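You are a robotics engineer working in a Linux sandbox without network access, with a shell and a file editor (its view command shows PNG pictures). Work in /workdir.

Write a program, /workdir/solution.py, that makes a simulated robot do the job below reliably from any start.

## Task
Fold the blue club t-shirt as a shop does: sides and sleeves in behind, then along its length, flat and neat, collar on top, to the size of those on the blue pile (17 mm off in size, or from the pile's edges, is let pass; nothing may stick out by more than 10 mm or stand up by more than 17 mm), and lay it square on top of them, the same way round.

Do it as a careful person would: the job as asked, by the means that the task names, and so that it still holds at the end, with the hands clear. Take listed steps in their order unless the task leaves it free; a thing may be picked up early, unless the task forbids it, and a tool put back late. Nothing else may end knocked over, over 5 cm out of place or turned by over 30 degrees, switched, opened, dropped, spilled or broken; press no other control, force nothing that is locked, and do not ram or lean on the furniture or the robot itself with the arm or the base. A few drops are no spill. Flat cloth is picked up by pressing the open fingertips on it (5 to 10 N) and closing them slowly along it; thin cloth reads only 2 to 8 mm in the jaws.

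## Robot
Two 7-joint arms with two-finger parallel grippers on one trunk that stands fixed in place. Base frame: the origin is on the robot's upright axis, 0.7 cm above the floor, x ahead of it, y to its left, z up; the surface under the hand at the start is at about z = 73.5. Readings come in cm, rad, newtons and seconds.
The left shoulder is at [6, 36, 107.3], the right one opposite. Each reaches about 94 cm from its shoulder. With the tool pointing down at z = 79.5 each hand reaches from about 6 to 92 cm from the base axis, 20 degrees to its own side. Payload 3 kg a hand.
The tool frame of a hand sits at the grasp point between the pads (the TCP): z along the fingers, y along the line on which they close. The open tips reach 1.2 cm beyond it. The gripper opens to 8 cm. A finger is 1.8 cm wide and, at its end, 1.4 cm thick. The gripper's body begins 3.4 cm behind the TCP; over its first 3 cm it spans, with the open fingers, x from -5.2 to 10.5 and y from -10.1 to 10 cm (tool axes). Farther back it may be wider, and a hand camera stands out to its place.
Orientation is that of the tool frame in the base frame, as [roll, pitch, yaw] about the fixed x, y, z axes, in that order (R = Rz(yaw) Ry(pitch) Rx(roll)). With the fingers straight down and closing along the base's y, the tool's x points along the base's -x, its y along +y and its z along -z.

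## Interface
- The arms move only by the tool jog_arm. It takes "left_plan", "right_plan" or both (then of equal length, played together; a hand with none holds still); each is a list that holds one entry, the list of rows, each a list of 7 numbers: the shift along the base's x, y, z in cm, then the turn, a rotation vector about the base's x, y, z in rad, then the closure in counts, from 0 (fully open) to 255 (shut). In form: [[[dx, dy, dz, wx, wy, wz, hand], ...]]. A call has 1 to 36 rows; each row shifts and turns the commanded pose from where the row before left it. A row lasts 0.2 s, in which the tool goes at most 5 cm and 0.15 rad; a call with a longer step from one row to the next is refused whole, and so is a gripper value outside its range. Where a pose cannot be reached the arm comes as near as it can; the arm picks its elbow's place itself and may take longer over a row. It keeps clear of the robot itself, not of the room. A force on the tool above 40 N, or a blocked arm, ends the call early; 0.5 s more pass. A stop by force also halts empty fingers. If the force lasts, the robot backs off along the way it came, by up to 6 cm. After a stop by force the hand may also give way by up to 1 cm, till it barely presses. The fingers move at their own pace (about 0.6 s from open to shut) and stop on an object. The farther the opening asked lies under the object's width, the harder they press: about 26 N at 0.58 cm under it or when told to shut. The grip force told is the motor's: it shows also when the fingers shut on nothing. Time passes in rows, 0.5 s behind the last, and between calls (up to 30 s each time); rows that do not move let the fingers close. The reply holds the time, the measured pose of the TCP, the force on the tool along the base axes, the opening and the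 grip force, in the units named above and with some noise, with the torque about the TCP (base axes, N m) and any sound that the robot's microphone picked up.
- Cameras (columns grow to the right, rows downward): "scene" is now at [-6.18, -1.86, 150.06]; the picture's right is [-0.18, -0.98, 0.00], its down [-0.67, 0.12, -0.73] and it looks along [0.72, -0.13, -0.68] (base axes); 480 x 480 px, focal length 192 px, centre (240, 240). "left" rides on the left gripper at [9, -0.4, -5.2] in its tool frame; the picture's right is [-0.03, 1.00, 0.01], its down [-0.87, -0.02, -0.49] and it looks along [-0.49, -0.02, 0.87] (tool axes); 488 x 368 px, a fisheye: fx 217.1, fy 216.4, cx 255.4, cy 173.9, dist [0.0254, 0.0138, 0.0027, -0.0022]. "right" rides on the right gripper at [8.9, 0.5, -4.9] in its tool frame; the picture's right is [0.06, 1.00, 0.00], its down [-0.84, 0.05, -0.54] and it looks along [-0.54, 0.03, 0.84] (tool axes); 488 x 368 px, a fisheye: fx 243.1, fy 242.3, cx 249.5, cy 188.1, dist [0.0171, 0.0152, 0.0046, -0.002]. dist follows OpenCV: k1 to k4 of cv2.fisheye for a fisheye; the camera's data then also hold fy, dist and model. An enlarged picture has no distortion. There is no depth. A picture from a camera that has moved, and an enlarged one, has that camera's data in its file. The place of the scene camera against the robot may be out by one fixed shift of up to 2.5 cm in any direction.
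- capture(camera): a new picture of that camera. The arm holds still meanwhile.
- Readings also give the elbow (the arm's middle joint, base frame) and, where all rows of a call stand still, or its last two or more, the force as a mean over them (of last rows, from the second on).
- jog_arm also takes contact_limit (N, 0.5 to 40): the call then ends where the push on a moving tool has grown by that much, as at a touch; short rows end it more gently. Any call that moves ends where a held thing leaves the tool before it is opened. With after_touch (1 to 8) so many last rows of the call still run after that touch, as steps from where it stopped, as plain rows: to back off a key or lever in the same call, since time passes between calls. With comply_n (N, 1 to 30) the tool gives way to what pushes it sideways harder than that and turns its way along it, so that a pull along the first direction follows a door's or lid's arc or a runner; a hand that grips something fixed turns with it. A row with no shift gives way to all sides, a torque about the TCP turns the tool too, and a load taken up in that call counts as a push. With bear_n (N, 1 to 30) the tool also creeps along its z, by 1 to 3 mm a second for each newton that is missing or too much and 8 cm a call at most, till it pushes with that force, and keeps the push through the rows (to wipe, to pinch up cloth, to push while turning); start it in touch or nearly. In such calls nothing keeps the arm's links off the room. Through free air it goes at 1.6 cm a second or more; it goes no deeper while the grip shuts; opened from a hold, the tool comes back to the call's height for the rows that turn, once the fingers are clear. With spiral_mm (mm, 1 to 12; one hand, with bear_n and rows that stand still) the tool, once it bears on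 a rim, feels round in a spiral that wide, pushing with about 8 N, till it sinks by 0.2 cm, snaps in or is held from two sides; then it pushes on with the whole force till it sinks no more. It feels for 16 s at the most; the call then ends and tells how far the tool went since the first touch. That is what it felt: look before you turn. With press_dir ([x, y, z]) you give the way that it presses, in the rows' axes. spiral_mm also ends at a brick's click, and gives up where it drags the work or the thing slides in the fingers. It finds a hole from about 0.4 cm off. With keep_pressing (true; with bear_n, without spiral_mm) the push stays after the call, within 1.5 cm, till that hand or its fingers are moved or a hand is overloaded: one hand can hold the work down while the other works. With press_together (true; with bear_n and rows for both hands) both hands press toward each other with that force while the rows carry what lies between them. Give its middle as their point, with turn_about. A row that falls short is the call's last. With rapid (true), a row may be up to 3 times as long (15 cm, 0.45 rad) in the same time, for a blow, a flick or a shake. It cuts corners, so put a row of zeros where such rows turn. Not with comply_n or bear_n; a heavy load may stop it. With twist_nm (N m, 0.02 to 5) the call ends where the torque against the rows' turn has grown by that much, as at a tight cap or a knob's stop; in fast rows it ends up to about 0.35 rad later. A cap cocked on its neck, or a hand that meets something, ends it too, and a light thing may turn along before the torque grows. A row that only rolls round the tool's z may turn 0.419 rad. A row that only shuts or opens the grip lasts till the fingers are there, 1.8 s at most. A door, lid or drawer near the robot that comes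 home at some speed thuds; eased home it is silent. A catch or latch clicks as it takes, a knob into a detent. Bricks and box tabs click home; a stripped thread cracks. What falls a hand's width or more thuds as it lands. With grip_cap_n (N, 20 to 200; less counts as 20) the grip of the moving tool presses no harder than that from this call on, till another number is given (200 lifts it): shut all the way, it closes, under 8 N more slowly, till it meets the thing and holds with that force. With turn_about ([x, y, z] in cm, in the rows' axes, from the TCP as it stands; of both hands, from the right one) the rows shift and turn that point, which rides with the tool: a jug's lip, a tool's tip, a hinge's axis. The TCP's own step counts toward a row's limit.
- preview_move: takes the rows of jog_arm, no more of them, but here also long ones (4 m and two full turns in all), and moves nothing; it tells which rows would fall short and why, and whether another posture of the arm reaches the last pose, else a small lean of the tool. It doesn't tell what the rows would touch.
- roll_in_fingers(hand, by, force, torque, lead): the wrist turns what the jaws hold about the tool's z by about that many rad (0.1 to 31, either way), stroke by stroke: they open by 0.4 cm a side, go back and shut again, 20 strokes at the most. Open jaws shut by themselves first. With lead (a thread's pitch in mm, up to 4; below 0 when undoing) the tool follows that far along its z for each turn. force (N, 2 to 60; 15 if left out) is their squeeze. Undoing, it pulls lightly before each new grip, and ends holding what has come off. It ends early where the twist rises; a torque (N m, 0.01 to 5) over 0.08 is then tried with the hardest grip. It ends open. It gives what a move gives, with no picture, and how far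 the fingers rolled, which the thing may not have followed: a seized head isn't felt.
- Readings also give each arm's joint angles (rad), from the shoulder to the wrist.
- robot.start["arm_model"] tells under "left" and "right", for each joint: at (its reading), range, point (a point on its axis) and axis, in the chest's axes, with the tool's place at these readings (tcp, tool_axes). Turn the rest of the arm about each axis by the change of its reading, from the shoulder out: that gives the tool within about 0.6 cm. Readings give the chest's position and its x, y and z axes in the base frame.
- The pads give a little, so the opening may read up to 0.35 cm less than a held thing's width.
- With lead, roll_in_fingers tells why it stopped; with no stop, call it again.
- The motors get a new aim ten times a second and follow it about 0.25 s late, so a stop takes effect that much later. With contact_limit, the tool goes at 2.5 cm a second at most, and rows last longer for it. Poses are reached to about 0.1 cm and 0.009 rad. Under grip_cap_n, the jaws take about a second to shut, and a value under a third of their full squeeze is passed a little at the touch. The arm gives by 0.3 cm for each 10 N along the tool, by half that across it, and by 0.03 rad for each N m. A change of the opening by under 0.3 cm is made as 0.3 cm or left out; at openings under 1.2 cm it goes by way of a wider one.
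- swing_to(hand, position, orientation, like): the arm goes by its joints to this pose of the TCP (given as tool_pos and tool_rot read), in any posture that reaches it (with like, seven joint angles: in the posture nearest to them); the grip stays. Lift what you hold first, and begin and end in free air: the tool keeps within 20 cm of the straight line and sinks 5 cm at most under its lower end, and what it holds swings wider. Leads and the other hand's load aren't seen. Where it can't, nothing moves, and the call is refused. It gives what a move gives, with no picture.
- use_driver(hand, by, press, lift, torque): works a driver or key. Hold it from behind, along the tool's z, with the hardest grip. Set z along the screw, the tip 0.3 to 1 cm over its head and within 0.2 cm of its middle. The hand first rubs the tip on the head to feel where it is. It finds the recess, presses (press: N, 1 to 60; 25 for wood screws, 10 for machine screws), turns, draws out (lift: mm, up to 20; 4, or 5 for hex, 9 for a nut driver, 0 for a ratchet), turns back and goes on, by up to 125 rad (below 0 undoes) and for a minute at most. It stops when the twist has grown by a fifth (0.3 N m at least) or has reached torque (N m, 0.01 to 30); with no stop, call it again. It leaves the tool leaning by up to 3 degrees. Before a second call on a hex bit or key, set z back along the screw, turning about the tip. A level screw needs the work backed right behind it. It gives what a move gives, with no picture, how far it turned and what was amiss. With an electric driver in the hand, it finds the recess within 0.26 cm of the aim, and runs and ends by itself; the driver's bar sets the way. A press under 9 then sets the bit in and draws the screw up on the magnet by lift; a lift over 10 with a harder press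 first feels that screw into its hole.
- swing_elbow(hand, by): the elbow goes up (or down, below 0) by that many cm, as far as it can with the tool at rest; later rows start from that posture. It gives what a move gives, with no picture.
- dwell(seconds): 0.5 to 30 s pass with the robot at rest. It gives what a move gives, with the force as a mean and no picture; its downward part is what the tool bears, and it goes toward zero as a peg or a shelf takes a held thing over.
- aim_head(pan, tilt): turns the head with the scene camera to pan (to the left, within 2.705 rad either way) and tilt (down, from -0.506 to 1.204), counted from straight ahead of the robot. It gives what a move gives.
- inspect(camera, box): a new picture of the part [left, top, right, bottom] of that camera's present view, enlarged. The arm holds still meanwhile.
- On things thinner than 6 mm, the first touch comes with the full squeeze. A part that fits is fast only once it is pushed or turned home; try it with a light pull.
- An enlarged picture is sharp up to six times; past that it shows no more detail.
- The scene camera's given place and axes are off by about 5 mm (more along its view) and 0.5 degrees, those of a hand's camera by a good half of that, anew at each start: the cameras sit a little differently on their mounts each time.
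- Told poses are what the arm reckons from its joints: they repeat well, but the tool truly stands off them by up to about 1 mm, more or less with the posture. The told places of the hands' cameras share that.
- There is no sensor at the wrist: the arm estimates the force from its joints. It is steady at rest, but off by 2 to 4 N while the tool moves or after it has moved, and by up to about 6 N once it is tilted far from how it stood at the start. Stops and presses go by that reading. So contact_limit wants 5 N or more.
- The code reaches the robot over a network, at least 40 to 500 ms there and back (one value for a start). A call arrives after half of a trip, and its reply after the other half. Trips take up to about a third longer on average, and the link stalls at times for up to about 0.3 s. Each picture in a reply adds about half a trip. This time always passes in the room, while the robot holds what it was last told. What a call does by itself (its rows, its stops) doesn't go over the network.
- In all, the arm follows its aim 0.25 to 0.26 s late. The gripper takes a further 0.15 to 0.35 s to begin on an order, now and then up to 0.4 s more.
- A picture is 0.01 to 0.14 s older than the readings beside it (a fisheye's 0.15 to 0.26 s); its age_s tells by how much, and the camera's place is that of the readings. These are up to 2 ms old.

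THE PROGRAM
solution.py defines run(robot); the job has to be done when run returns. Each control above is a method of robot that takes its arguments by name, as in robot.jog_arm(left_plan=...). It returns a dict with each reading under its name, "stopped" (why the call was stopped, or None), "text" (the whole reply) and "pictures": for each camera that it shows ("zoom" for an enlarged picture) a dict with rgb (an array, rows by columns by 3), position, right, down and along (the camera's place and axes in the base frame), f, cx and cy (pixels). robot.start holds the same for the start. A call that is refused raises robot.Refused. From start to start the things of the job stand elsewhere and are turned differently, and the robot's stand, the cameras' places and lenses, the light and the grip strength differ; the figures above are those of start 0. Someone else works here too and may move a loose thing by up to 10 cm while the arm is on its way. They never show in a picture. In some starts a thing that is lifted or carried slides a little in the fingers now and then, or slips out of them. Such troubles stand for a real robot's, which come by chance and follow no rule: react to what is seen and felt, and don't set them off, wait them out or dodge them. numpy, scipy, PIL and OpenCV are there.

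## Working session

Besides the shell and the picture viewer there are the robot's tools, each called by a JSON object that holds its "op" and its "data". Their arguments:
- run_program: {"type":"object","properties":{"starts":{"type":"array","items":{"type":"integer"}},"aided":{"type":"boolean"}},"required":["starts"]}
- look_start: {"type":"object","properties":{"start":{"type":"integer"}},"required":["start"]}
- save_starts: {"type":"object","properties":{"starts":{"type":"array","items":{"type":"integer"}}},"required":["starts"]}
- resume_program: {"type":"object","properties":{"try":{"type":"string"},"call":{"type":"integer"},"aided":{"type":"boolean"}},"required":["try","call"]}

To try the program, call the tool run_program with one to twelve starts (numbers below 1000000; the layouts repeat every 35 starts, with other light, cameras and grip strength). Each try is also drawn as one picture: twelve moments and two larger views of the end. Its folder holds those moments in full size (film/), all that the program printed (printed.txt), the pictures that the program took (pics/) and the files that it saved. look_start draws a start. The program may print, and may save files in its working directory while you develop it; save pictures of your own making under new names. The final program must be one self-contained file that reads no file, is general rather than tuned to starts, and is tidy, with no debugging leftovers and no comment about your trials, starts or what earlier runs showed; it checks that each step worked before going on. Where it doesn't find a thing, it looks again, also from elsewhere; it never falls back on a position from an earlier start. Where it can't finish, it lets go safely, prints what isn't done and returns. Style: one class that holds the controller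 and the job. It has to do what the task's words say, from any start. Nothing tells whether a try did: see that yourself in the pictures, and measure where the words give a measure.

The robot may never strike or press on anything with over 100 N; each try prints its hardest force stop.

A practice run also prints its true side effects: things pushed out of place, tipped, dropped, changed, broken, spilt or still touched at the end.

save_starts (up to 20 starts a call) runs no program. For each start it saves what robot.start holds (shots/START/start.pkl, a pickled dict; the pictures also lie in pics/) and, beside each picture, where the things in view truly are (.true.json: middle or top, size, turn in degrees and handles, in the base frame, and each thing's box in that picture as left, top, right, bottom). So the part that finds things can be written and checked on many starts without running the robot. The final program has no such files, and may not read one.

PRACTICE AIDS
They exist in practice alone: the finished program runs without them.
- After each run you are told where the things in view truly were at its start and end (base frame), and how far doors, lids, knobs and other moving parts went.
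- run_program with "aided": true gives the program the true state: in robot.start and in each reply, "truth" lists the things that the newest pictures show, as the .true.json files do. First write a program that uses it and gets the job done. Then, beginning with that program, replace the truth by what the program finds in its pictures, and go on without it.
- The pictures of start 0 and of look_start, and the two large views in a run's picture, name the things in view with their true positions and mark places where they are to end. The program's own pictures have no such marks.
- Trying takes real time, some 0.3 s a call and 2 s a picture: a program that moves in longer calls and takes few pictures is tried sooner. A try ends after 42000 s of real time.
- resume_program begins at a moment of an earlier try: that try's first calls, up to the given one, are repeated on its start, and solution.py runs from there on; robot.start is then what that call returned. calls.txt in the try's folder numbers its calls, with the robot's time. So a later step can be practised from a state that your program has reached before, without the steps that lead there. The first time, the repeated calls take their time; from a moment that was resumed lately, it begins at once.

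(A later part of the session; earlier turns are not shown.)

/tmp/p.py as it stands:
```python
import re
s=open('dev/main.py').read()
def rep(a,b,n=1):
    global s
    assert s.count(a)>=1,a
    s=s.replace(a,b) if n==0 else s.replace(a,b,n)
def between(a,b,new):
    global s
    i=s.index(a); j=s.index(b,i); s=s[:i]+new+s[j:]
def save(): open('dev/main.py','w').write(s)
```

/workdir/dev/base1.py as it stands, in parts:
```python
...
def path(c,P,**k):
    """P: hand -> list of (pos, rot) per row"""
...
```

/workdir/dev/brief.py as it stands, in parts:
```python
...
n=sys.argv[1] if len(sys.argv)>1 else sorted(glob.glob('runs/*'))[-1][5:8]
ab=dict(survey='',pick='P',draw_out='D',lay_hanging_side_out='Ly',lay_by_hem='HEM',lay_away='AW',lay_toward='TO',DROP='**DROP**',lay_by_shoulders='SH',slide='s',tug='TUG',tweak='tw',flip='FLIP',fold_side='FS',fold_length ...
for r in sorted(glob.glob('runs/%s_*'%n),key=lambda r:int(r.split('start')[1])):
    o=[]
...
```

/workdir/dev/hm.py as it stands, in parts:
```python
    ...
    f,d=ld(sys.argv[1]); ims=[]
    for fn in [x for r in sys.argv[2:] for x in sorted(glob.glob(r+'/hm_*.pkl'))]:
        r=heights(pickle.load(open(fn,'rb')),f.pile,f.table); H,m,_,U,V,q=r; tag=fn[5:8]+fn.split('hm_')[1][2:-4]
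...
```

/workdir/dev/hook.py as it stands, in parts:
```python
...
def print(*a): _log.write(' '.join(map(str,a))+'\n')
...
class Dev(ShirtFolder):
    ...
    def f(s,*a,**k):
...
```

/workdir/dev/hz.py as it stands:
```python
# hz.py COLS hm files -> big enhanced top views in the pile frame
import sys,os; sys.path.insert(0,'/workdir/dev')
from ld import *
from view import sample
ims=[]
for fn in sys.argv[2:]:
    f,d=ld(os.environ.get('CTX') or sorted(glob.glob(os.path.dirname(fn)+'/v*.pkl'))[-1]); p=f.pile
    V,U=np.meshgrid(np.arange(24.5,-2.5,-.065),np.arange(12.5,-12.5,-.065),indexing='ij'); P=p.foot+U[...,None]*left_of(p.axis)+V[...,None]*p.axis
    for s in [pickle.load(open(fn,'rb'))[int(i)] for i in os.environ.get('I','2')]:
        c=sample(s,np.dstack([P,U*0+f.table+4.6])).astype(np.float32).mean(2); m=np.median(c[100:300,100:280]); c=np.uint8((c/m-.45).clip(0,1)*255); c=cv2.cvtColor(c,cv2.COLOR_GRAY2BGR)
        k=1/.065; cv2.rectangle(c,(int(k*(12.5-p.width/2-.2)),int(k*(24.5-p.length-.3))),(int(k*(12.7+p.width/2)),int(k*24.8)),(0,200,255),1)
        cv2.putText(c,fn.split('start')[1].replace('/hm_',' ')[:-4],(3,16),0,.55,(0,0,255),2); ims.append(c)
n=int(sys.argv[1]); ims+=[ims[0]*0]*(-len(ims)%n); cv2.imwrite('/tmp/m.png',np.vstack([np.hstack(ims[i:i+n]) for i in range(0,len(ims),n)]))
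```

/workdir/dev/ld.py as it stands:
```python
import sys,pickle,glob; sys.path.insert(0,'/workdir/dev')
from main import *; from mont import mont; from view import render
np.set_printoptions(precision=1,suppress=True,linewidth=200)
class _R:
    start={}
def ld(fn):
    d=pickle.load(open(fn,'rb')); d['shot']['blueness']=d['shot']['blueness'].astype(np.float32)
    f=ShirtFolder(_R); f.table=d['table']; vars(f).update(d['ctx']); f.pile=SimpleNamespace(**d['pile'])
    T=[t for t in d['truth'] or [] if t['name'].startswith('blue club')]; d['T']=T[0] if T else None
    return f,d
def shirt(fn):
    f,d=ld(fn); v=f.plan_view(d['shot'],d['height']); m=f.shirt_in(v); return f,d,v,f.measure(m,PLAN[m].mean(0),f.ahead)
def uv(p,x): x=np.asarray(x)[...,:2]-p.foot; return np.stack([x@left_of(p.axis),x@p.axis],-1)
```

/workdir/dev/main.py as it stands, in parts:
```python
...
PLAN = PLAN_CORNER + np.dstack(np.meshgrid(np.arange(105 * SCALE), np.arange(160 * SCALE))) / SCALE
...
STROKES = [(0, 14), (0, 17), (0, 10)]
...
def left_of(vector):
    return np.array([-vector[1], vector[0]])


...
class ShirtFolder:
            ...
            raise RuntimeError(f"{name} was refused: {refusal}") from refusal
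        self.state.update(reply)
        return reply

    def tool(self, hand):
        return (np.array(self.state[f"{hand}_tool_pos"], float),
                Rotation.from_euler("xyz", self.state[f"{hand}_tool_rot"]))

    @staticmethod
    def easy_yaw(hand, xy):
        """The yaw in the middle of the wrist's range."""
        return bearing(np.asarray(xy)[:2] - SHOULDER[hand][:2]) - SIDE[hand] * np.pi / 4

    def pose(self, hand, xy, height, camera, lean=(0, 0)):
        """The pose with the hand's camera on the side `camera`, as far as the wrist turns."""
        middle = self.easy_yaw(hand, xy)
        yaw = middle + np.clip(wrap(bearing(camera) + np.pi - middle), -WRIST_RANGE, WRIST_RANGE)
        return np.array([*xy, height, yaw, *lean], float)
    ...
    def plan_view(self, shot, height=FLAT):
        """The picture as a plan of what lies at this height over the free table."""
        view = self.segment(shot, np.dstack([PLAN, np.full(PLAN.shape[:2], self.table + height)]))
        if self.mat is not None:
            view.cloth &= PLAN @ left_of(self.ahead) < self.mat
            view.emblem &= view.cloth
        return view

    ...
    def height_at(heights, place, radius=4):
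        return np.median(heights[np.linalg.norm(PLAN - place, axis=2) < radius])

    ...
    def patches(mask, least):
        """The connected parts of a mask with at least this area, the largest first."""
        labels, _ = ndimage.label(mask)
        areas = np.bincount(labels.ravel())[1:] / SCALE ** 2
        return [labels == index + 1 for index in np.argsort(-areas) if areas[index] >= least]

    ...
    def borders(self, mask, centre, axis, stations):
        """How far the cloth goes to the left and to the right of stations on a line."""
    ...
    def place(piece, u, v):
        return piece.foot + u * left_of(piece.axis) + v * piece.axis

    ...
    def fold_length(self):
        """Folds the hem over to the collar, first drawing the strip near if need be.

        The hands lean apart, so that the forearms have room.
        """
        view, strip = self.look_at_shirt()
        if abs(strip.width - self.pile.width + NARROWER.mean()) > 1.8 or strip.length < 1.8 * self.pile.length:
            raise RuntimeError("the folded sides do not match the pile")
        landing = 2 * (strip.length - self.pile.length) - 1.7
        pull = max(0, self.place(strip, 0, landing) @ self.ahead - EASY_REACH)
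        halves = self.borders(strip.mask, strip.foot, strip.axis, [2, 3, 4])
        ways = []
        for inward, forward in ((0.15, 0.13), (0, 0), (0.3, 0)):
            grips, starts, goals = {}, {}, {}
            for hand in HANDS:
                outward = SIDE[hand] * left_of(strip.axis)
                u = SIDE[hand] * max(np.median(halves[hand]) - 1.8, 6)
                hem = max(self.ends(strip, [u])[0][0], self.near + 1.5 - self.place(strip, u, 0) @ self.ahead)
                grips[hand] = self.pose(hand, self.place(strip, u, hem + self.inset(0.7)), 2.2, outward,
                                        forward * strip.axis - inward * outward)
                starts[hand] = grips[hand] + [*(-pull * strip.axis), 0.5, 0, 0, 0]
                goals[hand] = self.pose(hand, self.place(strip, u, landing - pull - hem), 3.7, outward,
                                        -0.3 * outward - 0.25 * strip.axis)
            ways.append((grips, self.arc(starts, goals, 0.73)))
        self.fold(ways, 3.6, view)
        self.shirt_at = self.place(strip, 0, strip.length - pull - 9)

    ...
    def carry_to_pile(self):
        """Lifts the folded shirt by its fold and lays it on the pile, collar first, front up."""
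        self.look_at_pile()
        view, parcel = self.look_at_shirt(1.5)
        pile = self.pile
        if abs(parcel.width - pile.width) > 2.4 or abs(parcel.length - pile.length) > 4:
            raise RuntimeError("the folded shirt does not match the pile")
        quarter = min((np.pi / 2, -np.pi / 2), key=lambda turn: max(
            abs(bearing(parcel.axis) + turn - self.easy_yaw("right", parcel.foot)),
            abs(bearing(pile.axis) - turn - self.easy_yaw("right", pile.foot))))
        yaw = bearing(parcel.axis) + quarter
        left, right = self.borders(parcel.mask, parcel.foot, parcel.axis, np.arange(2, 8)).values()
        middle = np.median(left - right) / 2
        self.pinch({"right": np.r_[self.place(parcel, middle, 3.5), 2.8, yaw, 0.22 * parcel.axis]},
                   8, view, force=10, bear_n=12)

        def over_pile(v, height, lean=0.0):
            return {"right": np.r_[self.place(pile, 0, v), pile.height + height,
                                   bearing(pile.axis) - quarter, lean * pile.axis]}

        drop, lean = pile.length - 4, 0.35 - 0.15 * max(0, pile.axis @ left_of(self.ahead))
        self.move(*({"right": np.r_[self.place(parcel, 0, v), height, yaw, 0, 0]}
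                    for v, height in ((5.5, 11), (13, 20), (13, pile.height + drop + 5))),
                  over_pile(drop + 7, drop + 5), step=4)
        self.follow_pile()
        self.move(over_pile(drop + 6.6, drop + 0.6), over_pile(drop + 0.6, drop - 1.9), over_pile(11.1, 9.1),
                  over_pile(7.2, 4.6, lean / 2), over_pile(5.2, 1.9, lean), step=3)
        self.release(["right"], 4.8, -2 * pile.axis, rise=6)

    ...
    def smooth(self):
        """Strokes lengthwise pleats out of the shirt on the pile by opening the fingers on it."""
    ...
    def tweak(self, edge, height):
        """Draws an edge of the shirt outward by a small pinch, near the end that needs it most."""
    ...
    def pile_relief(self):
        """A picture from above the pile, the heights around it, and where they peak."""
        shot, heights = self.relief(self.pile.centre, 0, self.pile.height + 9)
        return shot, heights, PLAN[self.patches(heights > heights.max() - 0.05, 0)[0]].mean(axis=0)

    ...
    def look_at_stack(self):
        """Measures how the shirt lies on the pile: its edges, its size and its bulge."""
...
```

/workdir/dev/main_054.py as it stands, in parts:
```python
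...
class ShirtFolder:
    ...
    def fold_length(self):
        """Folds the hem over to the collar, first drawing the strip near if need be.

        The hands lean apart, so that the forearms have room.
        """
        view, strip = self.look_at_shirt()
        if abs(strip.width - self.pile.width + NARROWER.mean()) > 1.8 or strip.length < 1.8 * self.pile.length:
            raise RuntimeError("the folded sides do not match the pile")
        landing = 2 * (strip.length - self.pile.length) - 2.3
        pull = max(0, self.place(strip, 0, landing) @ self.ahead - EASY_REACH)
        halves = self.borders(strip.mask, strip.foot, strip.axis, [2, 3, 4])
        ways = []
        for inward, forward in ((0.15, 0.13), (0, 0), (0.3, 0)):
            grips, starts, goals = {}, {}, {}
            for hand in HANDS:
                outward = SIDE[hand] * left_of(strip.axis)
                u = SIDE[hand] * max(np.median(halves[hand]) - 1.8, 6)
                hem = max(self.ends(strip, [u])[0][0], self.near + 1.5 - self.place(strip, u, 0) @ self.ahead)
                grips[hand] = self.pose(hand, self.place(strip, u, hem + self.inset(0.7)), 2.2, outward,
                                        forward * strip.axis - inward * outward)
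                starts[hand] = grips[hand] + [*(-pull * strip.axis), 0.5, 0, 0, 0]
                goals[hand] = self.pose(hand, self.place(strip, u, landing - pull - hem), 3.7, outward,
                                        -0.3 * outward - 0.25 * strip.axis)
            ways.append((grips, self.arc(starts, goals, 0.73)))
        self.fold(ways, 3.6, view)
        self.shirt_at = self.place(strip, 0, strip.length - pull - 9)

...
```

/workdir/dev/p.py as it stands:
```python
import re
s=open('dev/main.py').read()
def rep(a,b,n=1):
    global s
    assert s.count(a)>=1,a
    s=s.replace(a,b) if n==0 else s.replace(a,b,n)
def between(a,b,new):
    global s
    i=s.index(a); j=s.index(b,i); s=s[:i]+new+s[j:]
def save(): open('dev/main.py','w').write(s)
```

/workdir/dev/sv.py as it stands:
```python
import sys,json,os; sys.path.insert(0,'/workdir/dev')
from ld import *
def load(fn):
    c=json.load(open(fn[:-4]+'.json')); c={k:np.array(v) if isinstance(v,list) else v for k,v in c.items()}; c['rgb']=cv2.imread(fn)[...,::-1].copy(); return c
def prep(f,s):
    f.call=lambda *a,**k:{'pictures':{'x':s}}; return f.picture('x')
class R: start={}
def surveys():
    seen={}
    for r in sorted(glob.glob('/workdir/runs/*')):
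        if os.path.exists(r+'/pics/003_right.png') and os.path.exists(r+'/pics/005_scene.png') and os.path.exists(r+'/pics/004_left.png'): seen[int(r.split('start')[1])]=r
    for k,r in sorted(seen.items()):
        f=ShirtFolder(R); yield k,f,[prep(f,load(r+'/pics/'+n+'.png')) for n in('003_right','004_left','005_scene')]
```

View /tmp/m.png

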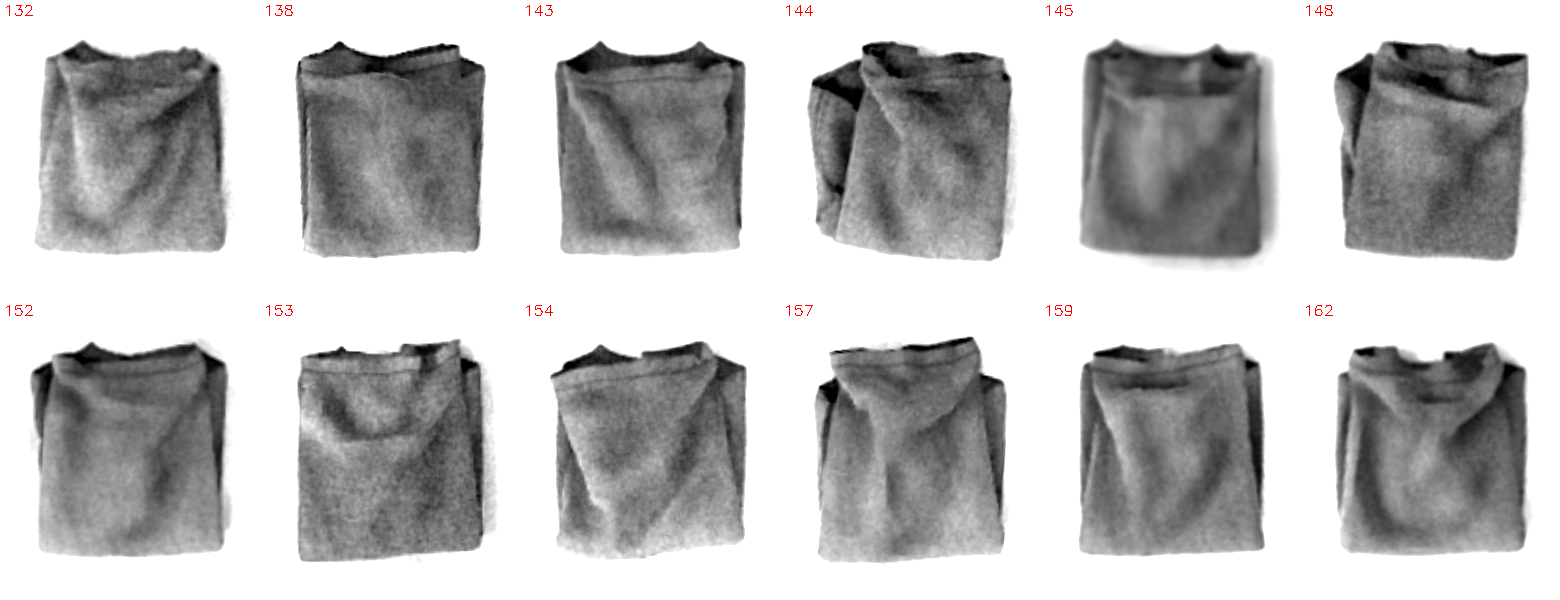

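```bash
cd /workdir && ls runs/055_start143/*.pkl | tail -6 | xargs -n1 basename | tr '\n' ' '; sed -n '/^tug/,/^fold_length/p' runs/055_start144/log.txt | cut -c1-140; A=$(ls runs/055_start144/v*_shirt.pkl | tail -5); B=$(ls runs/055_start143/v*_over.pkl); python3 dev/view.py 4 390 $(echo $A | cut -d' ' -f1,2,4,5) ; cp /tmp/m.png /tmp/a.png; python3 dev/hz.py 4 runs/055_start143/hm_0[34]*.pkl runs/055_start144/hm_0[34]*.pkl; python3 -c "
import cv2,numpy as np
a=cv2.imread('/tmp/a.png');b=cv2.imread('/tmp/m.png');b=cv2.resize(b,None,fx=a.shape[1]/b.shape[1],fy=a.shape[1]/b.shape[1],interpolation=cv2.INTER_AREA);cv2.imwrite('/tmp/m.png',np.vstack([a,b]))"
```

```text
v15_shirt.pkl v16_shirt.pkl v17_pile.pkl v18_shirt.pkl v19_over.pkl v20_stack.pkl tug n136 t283 real2127
    look 147 c[60.1 10.6] a4.2 L42.9 W31.1 area 1411 flat/sl 1 0.660 0.626 off -0.9 open None 
      swing 149 right [ 0.4  0.3  0.5  1.9 -0.7  0.8 -1.9]
    relief 2  n157 mid 0.2 med 0.3 max 1.5 []
      swing 161 right [ 0.9  0.4 -0.7  1.8 -0.1  1.4 -0.8]
    pile 163 c[ 59.4 -28.5] a46.9 L21.7 W18.2 h3.40 e[ 57.9 -29. ] ea47.4
    look 168 c[60.2 10.7] a4.5 L43.4 W31.5 area 1434 flat/sl 1 0.653 0.624 off -0.8 open None 
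fold_side n168 t333 real2203 right
    pinch 176 diff 0.02 r [ 72.2 -10.3   1.5] lean0.00 F5 w0.27 l [40.9 -5.3  1.5] lean0.01 F5 w0.27 dt 14.6
    look 184 c[59.8 13.7] a5.7 L42.9 W24.7 area 1098 flat/sl 0 0.708 0.472 off 2.5 open None 
fold_side n184 t370 real2375 left
    pinch 192 diff 0.05 l [68.6 33.9  1.4] lean0.01 F7 w0.31 r [39.3 22.4  1.4] lean0.01 F5 w0.31 dt 12.0
      swing 198 left [-0.6  0.4  0.6  2.  -0.3  0.8 -2.4]
    look 203 c[60.   9.9] a4.8 L42.7 W16.6 area 737 flat/sl 0 0.602 0.483 off -1.5 open None 
fold_length n203 t413 real2580
```

View /tmp/m.png

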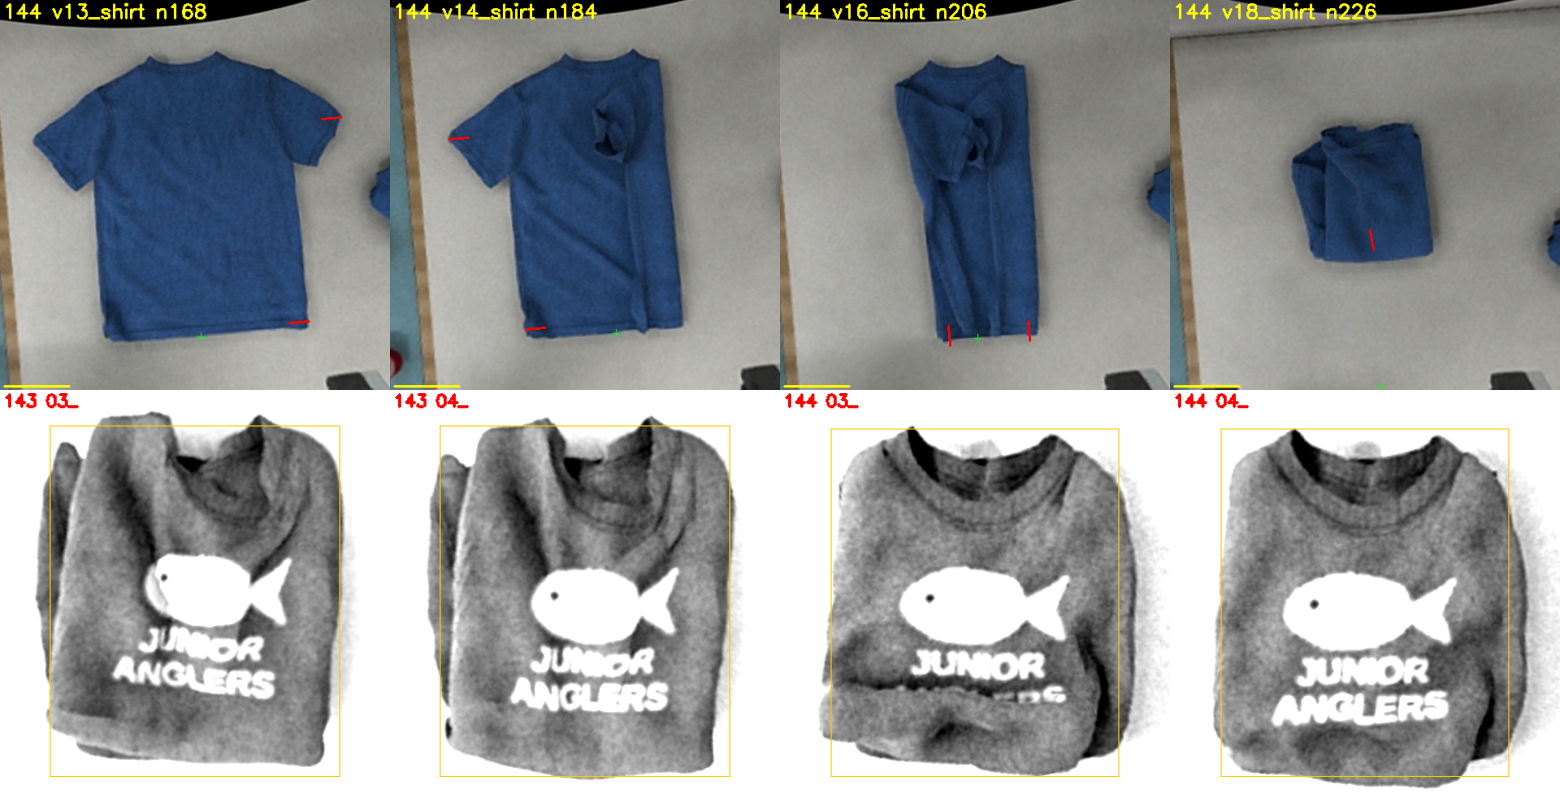

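```bash
cd /workdir && cat > /tmp/so.py <<'E'
import sys; sys.path.insert(0,'dev')
from ld import *
obs={'054':{130:-.7,131:.2,132:0,133:-1.5,134:0,135:1.8,136:1.5,137:1.3,139:-.3,140:1.2,142:-.7},'055':{132:.7,138:-.3,143:0,144:2.5,145:0,148:2,152:0,153:-.7,154:-1.3,157:-.3,159:0,162:0}}
R=[]
for b,o in obs.items():
    for n,x in o.items():
        fs=sorted(glob.glob('runs/%s_start%d/v*_shirt.pkl'%(b,n))); f,d,v,p=shirt(fs[-2]); q=shirt(fs[-1])[3]
        l,r=f.borders(p.mask,p.foot,p.axis,np.linspace(.78,.88,9)*p.length).values(); h=f.borders(p.mask,p.foot,p.axis,[2,3,4]).values()
        l2,r2=f.borders(q.mask,p.foot,p.axis,np.linspace(.78,.88,9)*p.length).values()
        R.append((n,x,np.median(l-r)/2,np.median(l),np.median(r),*[np.median(a) for a in h],np.median(l2),np.median(r2)))
R=np.array(R); print(R[np.argsort(R[:,1])]); print(np.corrcoef(R[:,1],R[:,2])[0,1].round(2),np.polyfit(R[:,2],R[:,1],1))
E
python3 /tmp/so.py; python3 dev/rl.py 4 - runs/055_start143/hm_04*.pkl runs/055_start144/hm_04*.pkl runs/055_start153/hm_03*.pkl runs/055_start138/hm_07*.pkl
```

```text
[[133.   -1.5  -0.7   9.4  10.8   8.1   8.1   8.9  10.4]
 [154.   -1.3  -0.4   9.2  10.1   8.6   8.6   8.2  10.6]
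 [142.   -0.7  -0.1   8.8   8.9   7.9   7.9  -0.1  -0.1]
 [130.   -0.7   0.1   9.4   9.2   8.6   8.6  -0.1  -0.1]
 [153.   -0.7  -0.1   9.4   9.4   8.9   8.4   8.6   9.8]
 [157.   -0.3  -0.2   9.6   9.9   8.2   8.4   9.2   9.4]
 [138.   -0.3  -0.6   8.9  10.1   8.4   8.6   8.8   9.9]
 [139.   -0.3   1.2  10.2   8.1   7.9   8.1  -0.1  -0.1]
 [145.    0.   -0.4   8.6   9.4   8.4   8.2  -0.1  -0.1]
 [143.    0.   -0.7   8.9  10.2   8.4   8.6   8.8  10.1]
 [159.    0.   -0.3   9.1   9.6   8.1   8.1   8.9   9.2]
 [162.    0.    0.    9.8   9.6   8.6   8.2   9.4   9.4]
 [152.    0.    0.2   9.9   9.4   8.4   8.1   9.6   9.6]
 [134.    0.    0.    9.6   9.6   7.9   7.9   9.4   9.2]
 [132.    0.    0.    9.1   9.1   7.8   7.8   9.4   8.4]
 [131.    0.2   0.    9.4   9.4   7.9   8.1   9.4   8.9]
 [132.    0.7   0.5   9.6   8.6   8.6   8.6   9.2   8.1]
 [140.    1.2   0.3   9.6   8.9   8.6   8.2  -0.1  -0.1]
 [137.    1.3   0.6   9.4   8.1   7.4   7.3   9.6   7.8]
 [136.    1.5   1.2  10.4   7.9   7.8   7.8   8.4   6.2]
 [135.    1.8   0.2   9.8   9.4   8.4   8.4  -0.1  -0.1]
 [148.    2.   -0.    8.6   8.6   8.1   8.1  -0.1  -0.1]
 [144.    2.5   1.1  11.2   8.9   7.9   7.8  12.4   7.5]]
0.61 [1.2 0.1]
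```

View /tmp/m.png

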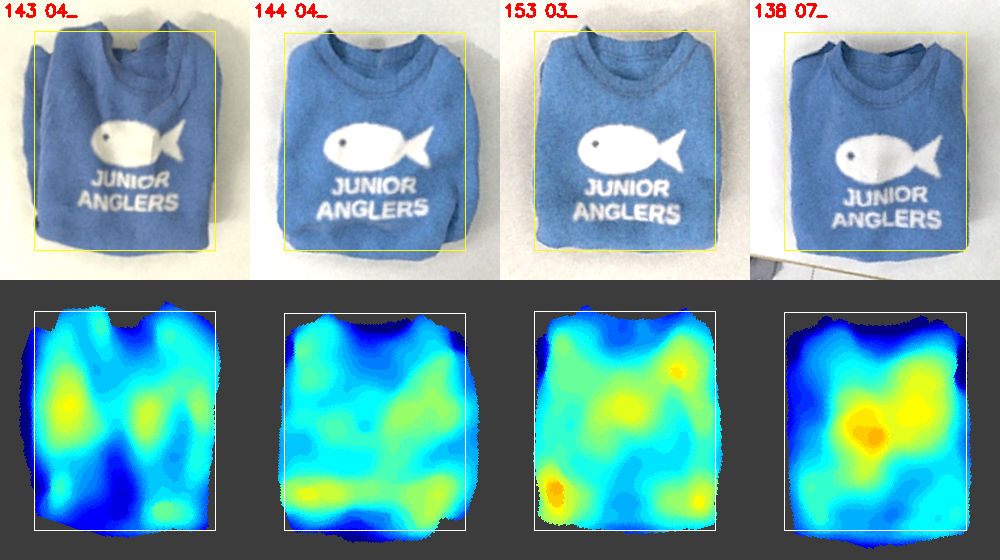

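```bash
cd /workdir && cat dev/ed.py | head -20; cat > dev/ew.py <<'E'
# emblem width of the shirt on the pile (first and last relief) against the carry pinch
import sys,re; sys.path.insert(0,'dev')
from ld import *
from sv import prep
from multiprocessing import Pool
def width(f,shot,h):
    v=f.plan_view(shot,h); ps=[p for p in f.patches(v.emblem,12) if np.linalg.norm(PLAN[p].mean(0)-f.pile.emblem)<5]
    if not ps: return np.nan
    u=PLAN[ps[0]]@left_of(f.pile.axis); return np.ptp(u)
def one(r):
  try:
    log=open(r+'/log.txt').read(); c=log[log.index('carry_to_pile'):]; c=c[:c.index('square_up')]
    pf=sorted(glob.glob(r+'/v*_over.pkl'))[0]; pp=[x for x in sorted(glob.glob(r+'/v*_pile.pkl')) if x<pf][-1]
    f,d=ld(pp); w0=width(f,d['shot'],f.pile.height); out=[]
    hs=sorted(glob.glob(r+'/hm_*.pkl'))
    for fn in (hs[2],hs[-1]):
        shots=pickle.load(open(fn,'rb'))
        shots=[prep(f,s) for s in shots]; it=iter(shots); f.picture_from_above=lambda *a,**k: next(it)
        s,H,_=f.pile_relief(); out.append(width(f,s,f.height_at(H,f.pile.centre))-w0)
    return '%s %s w%s>%s e%.1f %+.1f %+.1f'%(r[5:8]+':'+r.split('start')[1],'STOP' if 'passed its limit' in c else '',re.search(r' w(\d\S+)',c)[1],re.search(r'rel.* w (\S+)',c)[1],w0,*out)
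  except Exception as e: return r[5:]+' -'
with Pool(8) as P: print(*P.map(one,sorted(sum((glob.glob('runs/%s_*'%n) for n in sys.argv[1:]),[]))),sep=' | ')
E
python3 dev/ew.py 049 050 054 055
```

```text
# ed.py hm files -> look_at_stack offline
import sys,os; sys.path.insert(0,'/workdir/dev')
from rl import *
for fn in sys.argv[1:]:
    f,d=ld(os.environ.get('CTX') or sorted(glob.glob(os.path.dirname(fn)+'/v*over.pkl'))[0]); it=iter([prep(f,s) for s in pickle.load(open(fn,'rb'))]); f.picture_from_above=lambda *a:next(it)
    try: r=f.look_at_stack()
    except RuntimeError as e: print(fn,e); continue
    print(fn.split('start')[1],*[n+'%+.1f%+.1f'%tuple(e.overhangs) for n,e in zip('LRFC',r.edges)],'p%.1f bulge %.1f h %.1f+%.1f'%(max(e.pulls.max() for e in r.edges),r.bulge,f.pile.height,r.height-f.pile.height))
049:101  w0.88>0.75 e9.6 -0.0 -0.2 | 049:103  w0.83>0.51 e9.5 +0.1 +0.0 | 049:104  w1.11>0.98 e9.5 +0.2 +0.1 | 049:106  w0.94>0.85 e9.5 +0.0 -0.2 | 049:111  w1.04>0.9 e9.4 +0.1 +0.1 | 049:115 STOP w0.80>0.72 e9.6 +0.2 +0.2 | 049:82 STOP w0.90>0.68 e9.6 -0.4 +0.0 | 049:89  w0.87>0.83 e9.4 +0.3 -0.0 | 049:90  w0.96>0.82 e9.7 +0.0 -0.0 | 049:93  w1.02>0.9 e9.4 -0.3 -0.3 | 050:120  w0.88>0.8 e9.6 -0.1 +0.2 | 050:121  w0.88>0.82 e9.4 +0.1 +0.1 | 050:122  w0.82>0.74 e9.4 -1.0 -0.6 | 050_start123 - | 050:124  w0.96>0.88 e9.7 -0.2 -0.4 | 050:125  w0.86>0.74 e9.3 +0.4 +0.4 | 050:126  w1.00>0.88 e9.6 -0.2 -0.2 | 050:127  w0.74>0.66 e9.3 +0.3 +0.3 | 050:128  w1.12>1.06 e9.6 -0.0 -0.0 | 050:129  w0.77>0.51 e9.6 +0.1 -0.6 | 054:130  w1.09>0.94 e9.2 +0.1 +0.1 | 054:131  w0.84>0.78 e9.6 +0.3 +0.2 | 054:132  w0.72>0.48 e9.5 -0.0 -0.3 | 054:133  w0.68>0.61 e9.5 -0.2 -0.2 | 054:134  w1.13>0.82 e9.6 +0.2 +0.2 | 054:135  w0.87>0.84 e9.6 +0.2 +0.2 | 054:136  w0.87>0.78 e9.4 -0.3 -0.2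 | 054:137  w1.06>0.92 e9.6 -0.0 -0.2 | 054_start138 - | 054:139  w0.81>0.68 e9.6 -0.2 -0.3 | 054:140  w1.54>1.25 e9.6 -0.1 +0.0 | 054:142  w1.04>0.87 e9.4 -0.2 +0.1 | 055:132  w0.78>0.66 e9.5 -0.1 -0.1 | 055:138  w0.86>0.74 e9.5 +0.3 +0.1 | 055:143 STOP w2.11>0.7 e9.5 -1.3 -1.4 | 055:144  w0.90>0.86 e9.5 -0.0 +0.3 | 055:145  w1.00>0.82 e9.5 +0.3 +0.4 | 055:148  w0.90>0.7 e9.5 -0.4 -0.4 | 055:152  w0.61>0.51 e9.4 -0.4 -0.3 | 055:153  w1.20>0.87 e9.5 +0.1 +0.1 | 055:154  w0.76>0.7 e9.6 -0.3 -0.4 | 055:157  w0.90>0.87 e9.4 +0.2 +0.2 | 055:159  w0.84>0.8 e9.7 +0.0 +0.0 | 055:162  w0.84>0.75 e9.6 +0.1 -0.9
```

```bash
cd /workdir && python3 - <<'E'
exec(open('dev/p.py').read())
rep("2 * (strip.length - self.pile.length) - 1.7","2 * (strip.length - self.pile.length) - 2")
rep('''        halves = self.borders(strip.mask, strip.foot, strip.axis, [2, 3, 4])
''','''        halves = self.borders(strip.mask, strip.foot, strip.axis, [2, 3, 4])
        aside = self.middle_line(strip, np.linspace(0.78, 0.88, 9) * strip.length)
''')
rep("self.place(strip, u, landing - pull - hem)","self.place(strip, u + aside, landing - pull - hem)")
rep('''        left, right = self.borders(parcel.mask, parcel.foot, parcel.axis, np.arange(2, 8)).values()
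        middle = np.median(left - right) / 2
''','''        middle = self.middle_line(parcel, np.arange(2, 8))
''')
rep('''    @staticmethod
    def extreme(''','''    def middle_line(self, piece, stations):
        """u of the middle between a piece's sides at these v."""
        left, right = self.borders(piece.mask, piece.foot, piece.axis, stations).values()
        return np.median(left - right) / 2

    @staticmethod
    def extreme(''')
save()
E
cat dev/res.py; tail -12 runs/055_start143/calls.txt | tr '\n' ';'; grep " stack" runs/055_start143/log.txt
python3 dev/res.py runs/055_start143/v20_stack.pkl <<'E'
STROKES[:]=[(2.5,17),(-2.5,17),(2.5,12),(-2.5,12)]
d.smooth(); d.look_at_stack()
d.smooth(); d.look_at_stack()
for s in (1,-1):
    o=s*left_of(d.pile.axis); p=d.place(d.pile,7*s,17)
    d.tweak(SimpleNamespace(out=o,ends=np.array([p,p]),pulls=np.array([1.,1.])),2.3); d.look_at_stack()
E
```

```text
# usage: res.py ctx.pkl < body   -> builds solution.py that restores ctx and runs body(d)
import sys,pickle,numpy as np,textwrap
d=pickle.load(open(sys.argv[1],'rb'))
L=lambda v: 'np.array(%r)'%v.tolist() if isinstance(v,np.ndarray) else repr(float(v))
s=open('dev/main.py').read()+open('dev/hook.py').read()
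s+='def body(d):\n'+textwrap.indent(sys.stdin.read(),'    ')
s+='\ndef run(robot):\n    d=Dev(robot); d.table=%r\n'%float(d['table'])
for k,v in d['ctx'].items(): s+='    d.%s=%s\n'%(k,L(v))
s+='    d.pile=SimpleNamespace(%s)\n'%','.join('%s=%s'%(k,L(v)) for k,v in d['pile'].items())
s+='''    d.state.setdefault('arm_model',{h:{'range':[[-3.648,2.077]]*7} for h in HANDS})
    for h in HANDS: d.closure[h]=255 if d.state[h+'_gripper_force']>5 else max(0,round(255*(1-d.state[h+'_gripper_width']/8)))
    go(d,lambda:body(d))
'''
open('solution.py','w').write(s)
274 527.7 s capture;275 529.9 s jog_arm;276 531.3 s dwell;277 531.6 s capture;278 532.9 s jog_arm;279 534.3 s dwell;280 534.6 s capture;281 536.8 s jog_arm;282 538.1 s jog_arm;283 540.2 s jog_arm;284 540.4 s capture;285 540.8 s inspect;    stack 262 L+0.6+0.9 R-0.5+0.3 F-0.5-1.7 C+0.7+1.0 p1.4 bulge 1.3
    stack 280 L+0.1+1.0 R-0.5+0.4 F+0.2-0.4 C+0.7+0.5 p0.4 bulge 1.0
```

```bash
cd /workdir; tail -40 solution.py; wc -l dev/main.py solution.py
```

```text
        if name=='square_up' and s.EXTRA: s.tag='laid'; s.relief(s.pile.centre); s.tag=''
        try: r=inner(s,*a,**k)
        finally:
            if name=='square_up': s.keep('stack',s.pile.height+1.7,s.pile.centre)
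        if name=='square_up' and s.REDO and s.REDO(s): s.REDO=None; raise RuntimeError('forced redo')
        if _brief(r): print('    ->',_brief(r))
        return r
    setattr(Dev,name,f)
for _n in 'survey pick draw_out lay_hanging_side_out lay_away lay_toward draw_taut slide tug flip lay_by_shoulders fold_side fold_length carry_to_pile tweak square_up take_off_pile let_go'.split():
    if hasattr(Dev,_n): _stage(_n)
def go(d,f):
    try: f()
    except Stop as e: print('STOP',e)
    except Exception: print(traceback.format_exc())
    print('end n%d t%.0f real%.0f'%(d.n,d.state.get('t',0),time.time()-d.t0)); d.LIMIT=d.REAL=1e9
    if d.pile is not None: d.final_zoom()
def run(robot):
    d=Dev(robot); go(d,d.run)
def uv(p,x): x=np.asarray(x)[...,:2]-p.foot; return np.stack([x@left_of(p.axis),x@p.axis],-1)
def body(d):
    STROKES[:]=[(2.5,17),(-2.5,17),(2.5,12),(-2.5,12)]
    d.smooth(); d.look_at_stack()
    d.smooth(); d.look_at_stack()
    for s in (1,-1):
        o=s*left_of(d.pile.axis); p=d.place(d.pile,7*s,17)
        d.tweak(SimpleNamespace(out=o,ends=np.array([p,p]),pulls=np.array([1.,1.])),2.3); d.look_at_stack()

def run(robot):
    d=Dev(robot); d.table=75.09
    d.ahead=np.array([0.9986295347545738, 0.052335956242943835])
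    d.near=25.1
    d.mat=38.0
    d.origin=np.array([38.5, 8.610536557835355])
    d.shirt_at=np.array([68.5914399397785, 8.098290138724597])
    d.camera_shift=0.2015519500151195
    d.view_lean=0.4
    d.pile=SimpleNamespace(centre=np.array([49.07545381048576, -30.612406320912957]),axis=np.array([0.9460656513222885, 0.3239749733947579]),foot=np.array([38.734955952816826, -34.153452878986975]),length=21.860000610351562,width=18.150001525878906,middle=np.array([48.913689839572186, -30.682117647058867]),emblem=np.array([47.42060439560443, -30.340659340659332]),emblem_axis=np.array([0.9470618708312705, 0.3210511062394487]),height=3.1999999999999975)
    d.state.setdefault('arm_model',{h:{'range':[[-3.648,2.077]]*7} for h in HANDS})
    for h in HANDS: d.closure[h]=255 if d.state[h+'_gripper_force']>5 else max(0,round(255*(1-d.state[h+'_gripper_width']/8)))
    go(d,lambda:body(d))
  1347 dev/main.py
  1499 solution.py
  2846 total
```

{"op": "resume_program", "data": {"try": "055_start143", "call": 280}}

```text
start 143: the program ran to its end; ended at 650 s after 77 calls; force stops 1, the hardest at 40 N; side effects: none; picture: runs/056_start143/film.png
truly, at the start (base frame, cm): blue club t-shirt middle [47.4, 0.6, 77.7], its own corners (two of the hem, then the upper outer ends) [[49.2, 0.3, 75.2], [44.8, 5.3, 75.2], [41.9, 8.4, 75.6], [55.3, -5.3, 75.2]], the middle of its top edge [45.0, 11.9, 75.2], 24% lying open; folded club t-shirt middle [49.3, -30.5, 78.1]; green cleaner bottle middle [55.8, 49.5, 79.7], turned -118.0 degrees; folded club t-shirt middle [48.9, -31.3, 76.1]; pink leader spool middle [48.0, 48.7, 77.0], turned -127.0 degrees; white swab tube middle [52.8, 57.5, 78.7], turned -120.0 degrees; red spare spool middle [33.6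, 47.4, 77.0], turned -41.0 degrees; purple wax stick middle [40.5, 60.1, 77.9], turned -101.0 degrees; amber oil dropper middle [47.3, 63.0, 79.3], turned -73.0 degrees
truly, at the end (base frame, cm): blue club t-shirt middle [48.9, -30.1, 79.2], its own corners (two of the hem, then the upper outer ends) [[54.7, -17.3, 78.1], [58.0, -33.0, 78.7], [50.3, -28.3, 79.2], [48.5, -23.0, 80.1]], the middle of its top edge [59.5, -27.6, 79.5], 30% lying open; folded club t-shirt middle [49.1, -30.6, 77.3]; green cleaner bottle middle [55.8, 49.5, 79.7], turned -118.0 degrees; folded club t-shirt middle [48.9, -31.3, 75.8]; white swab tube middle [52.8, 57.5, 78.7], turned -120.0 degrees; pink leader spool middle [48.0, 48.7, 77.0], turned -127.0 degrees; amber oil dropper middle [47.3, 63.0, 79.3], turned -73.0 degrees; purple wax stick middle [40.5, 60.1, 77.9], turned -101.0 degrees; red spare spool middle [33.6, 47.4, 77.0], turned -41.0 degrees; yellow grease jar middle [33.9, 59.6, 77.1], turned -74.0 degrees; blue washer tub middle [30.3, 53.6, 77.1], turned -77.0 degrees; orange bearing carton middle [27.0, 60.7, 77.2], turned -101.0 degrees
```

```bash
cd /workdir; ls runs/056_start143; cat runs/056_start143/printed.txt | tail -30; python3 dev/hz.py 4 runs/056_*/hm_*.pkl
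```

```text
arm.txt
calls.txt
film
film.png
hm_01_.pkl
hm_02_.pkl
hm_03_.pkl
hm_04_.pkl
log.txt
pics
printed.txt
solution.pyTraceback (most recent call last):
  File "/workdir/dev/hz.py", line 7, in <module>
    f,d=ld(os.environ.get('CTX') or sorted(glob.glob(os.path.dirname(fn)+'/v*.pkl'))[-1]); p=f.pile
                                    ~~~~~~~~~~~~~~~~~~~~~~~~~~~~~~~~~~~~~~~~~~~~~~~~^^^^
IndexError: list index out of range
```

View /tmp/m.png

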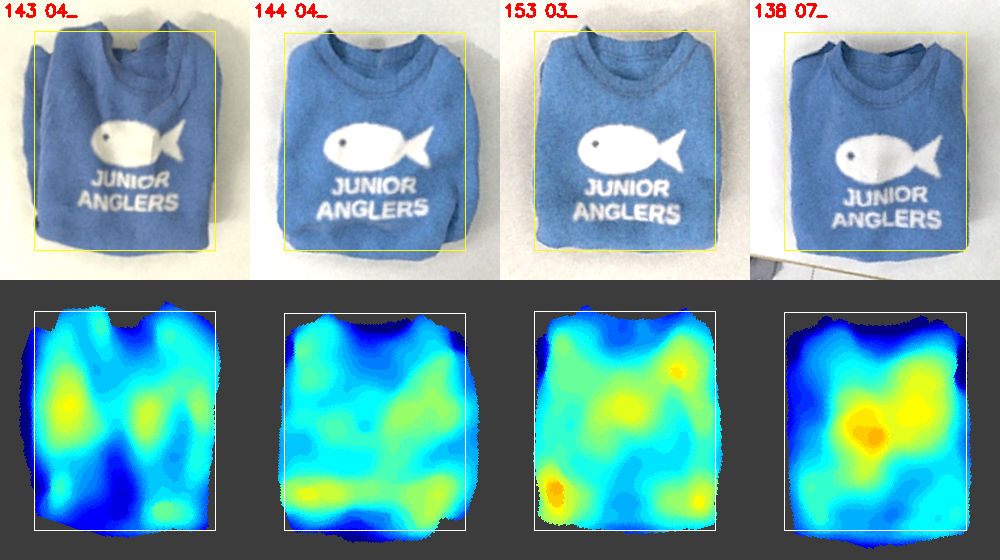

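```bash
cd /workdir; CTX=$(ls runs/055_start143/v*_stack.pkl | tail -1) python3 dev/hz.py 4 runs/056_*/hm_*.pkl; cat runs/056_start143/log.txt | tail -30
```

```text
    relief 1  n22 mid 5.0 med 4.7 max 5.8 []
    stack 22 L+0.1+1.0 R-0.3+0.8 F+0.1-0.8 C+0.7+0.5 p0.6 bulge 0.9
    relief 2  n44 mid 5.0 med 4.8 max 6.0 []
    stack 44 L+0.4+1.0 R-0.3+0.9 F+0.1-0.8 C+0.8+0.7 p0.8 bulge 1.1
tweak n44 t599 real617 2.3
    rel [ 6.9 17. ] w 0.51
      swing 52 right [ 0.8  0.3 -0.6  1.8 -0.1  1.4 -0.7]
    relief 3  n60 mid 5.0 med 4.8 max 6.2 []
    stack 60 L+0.1+1.4 R-0.5+0.4 F+0.0-0.8 C+0.9+0.5 p0.6 bulge 1.2
tweak n60 t627 real783 2.3
    rel [-6.9 17. ] w 0.27
    relief 4  n75 mid 5.3 med 4.8 max 6.6 []
    stack 75 L+0.1+1.2 R-0.2+1.0 F-0.1-1.0 C+1.0+0.6 p0.8 bulge 1.5
end n75 t648 real895
```

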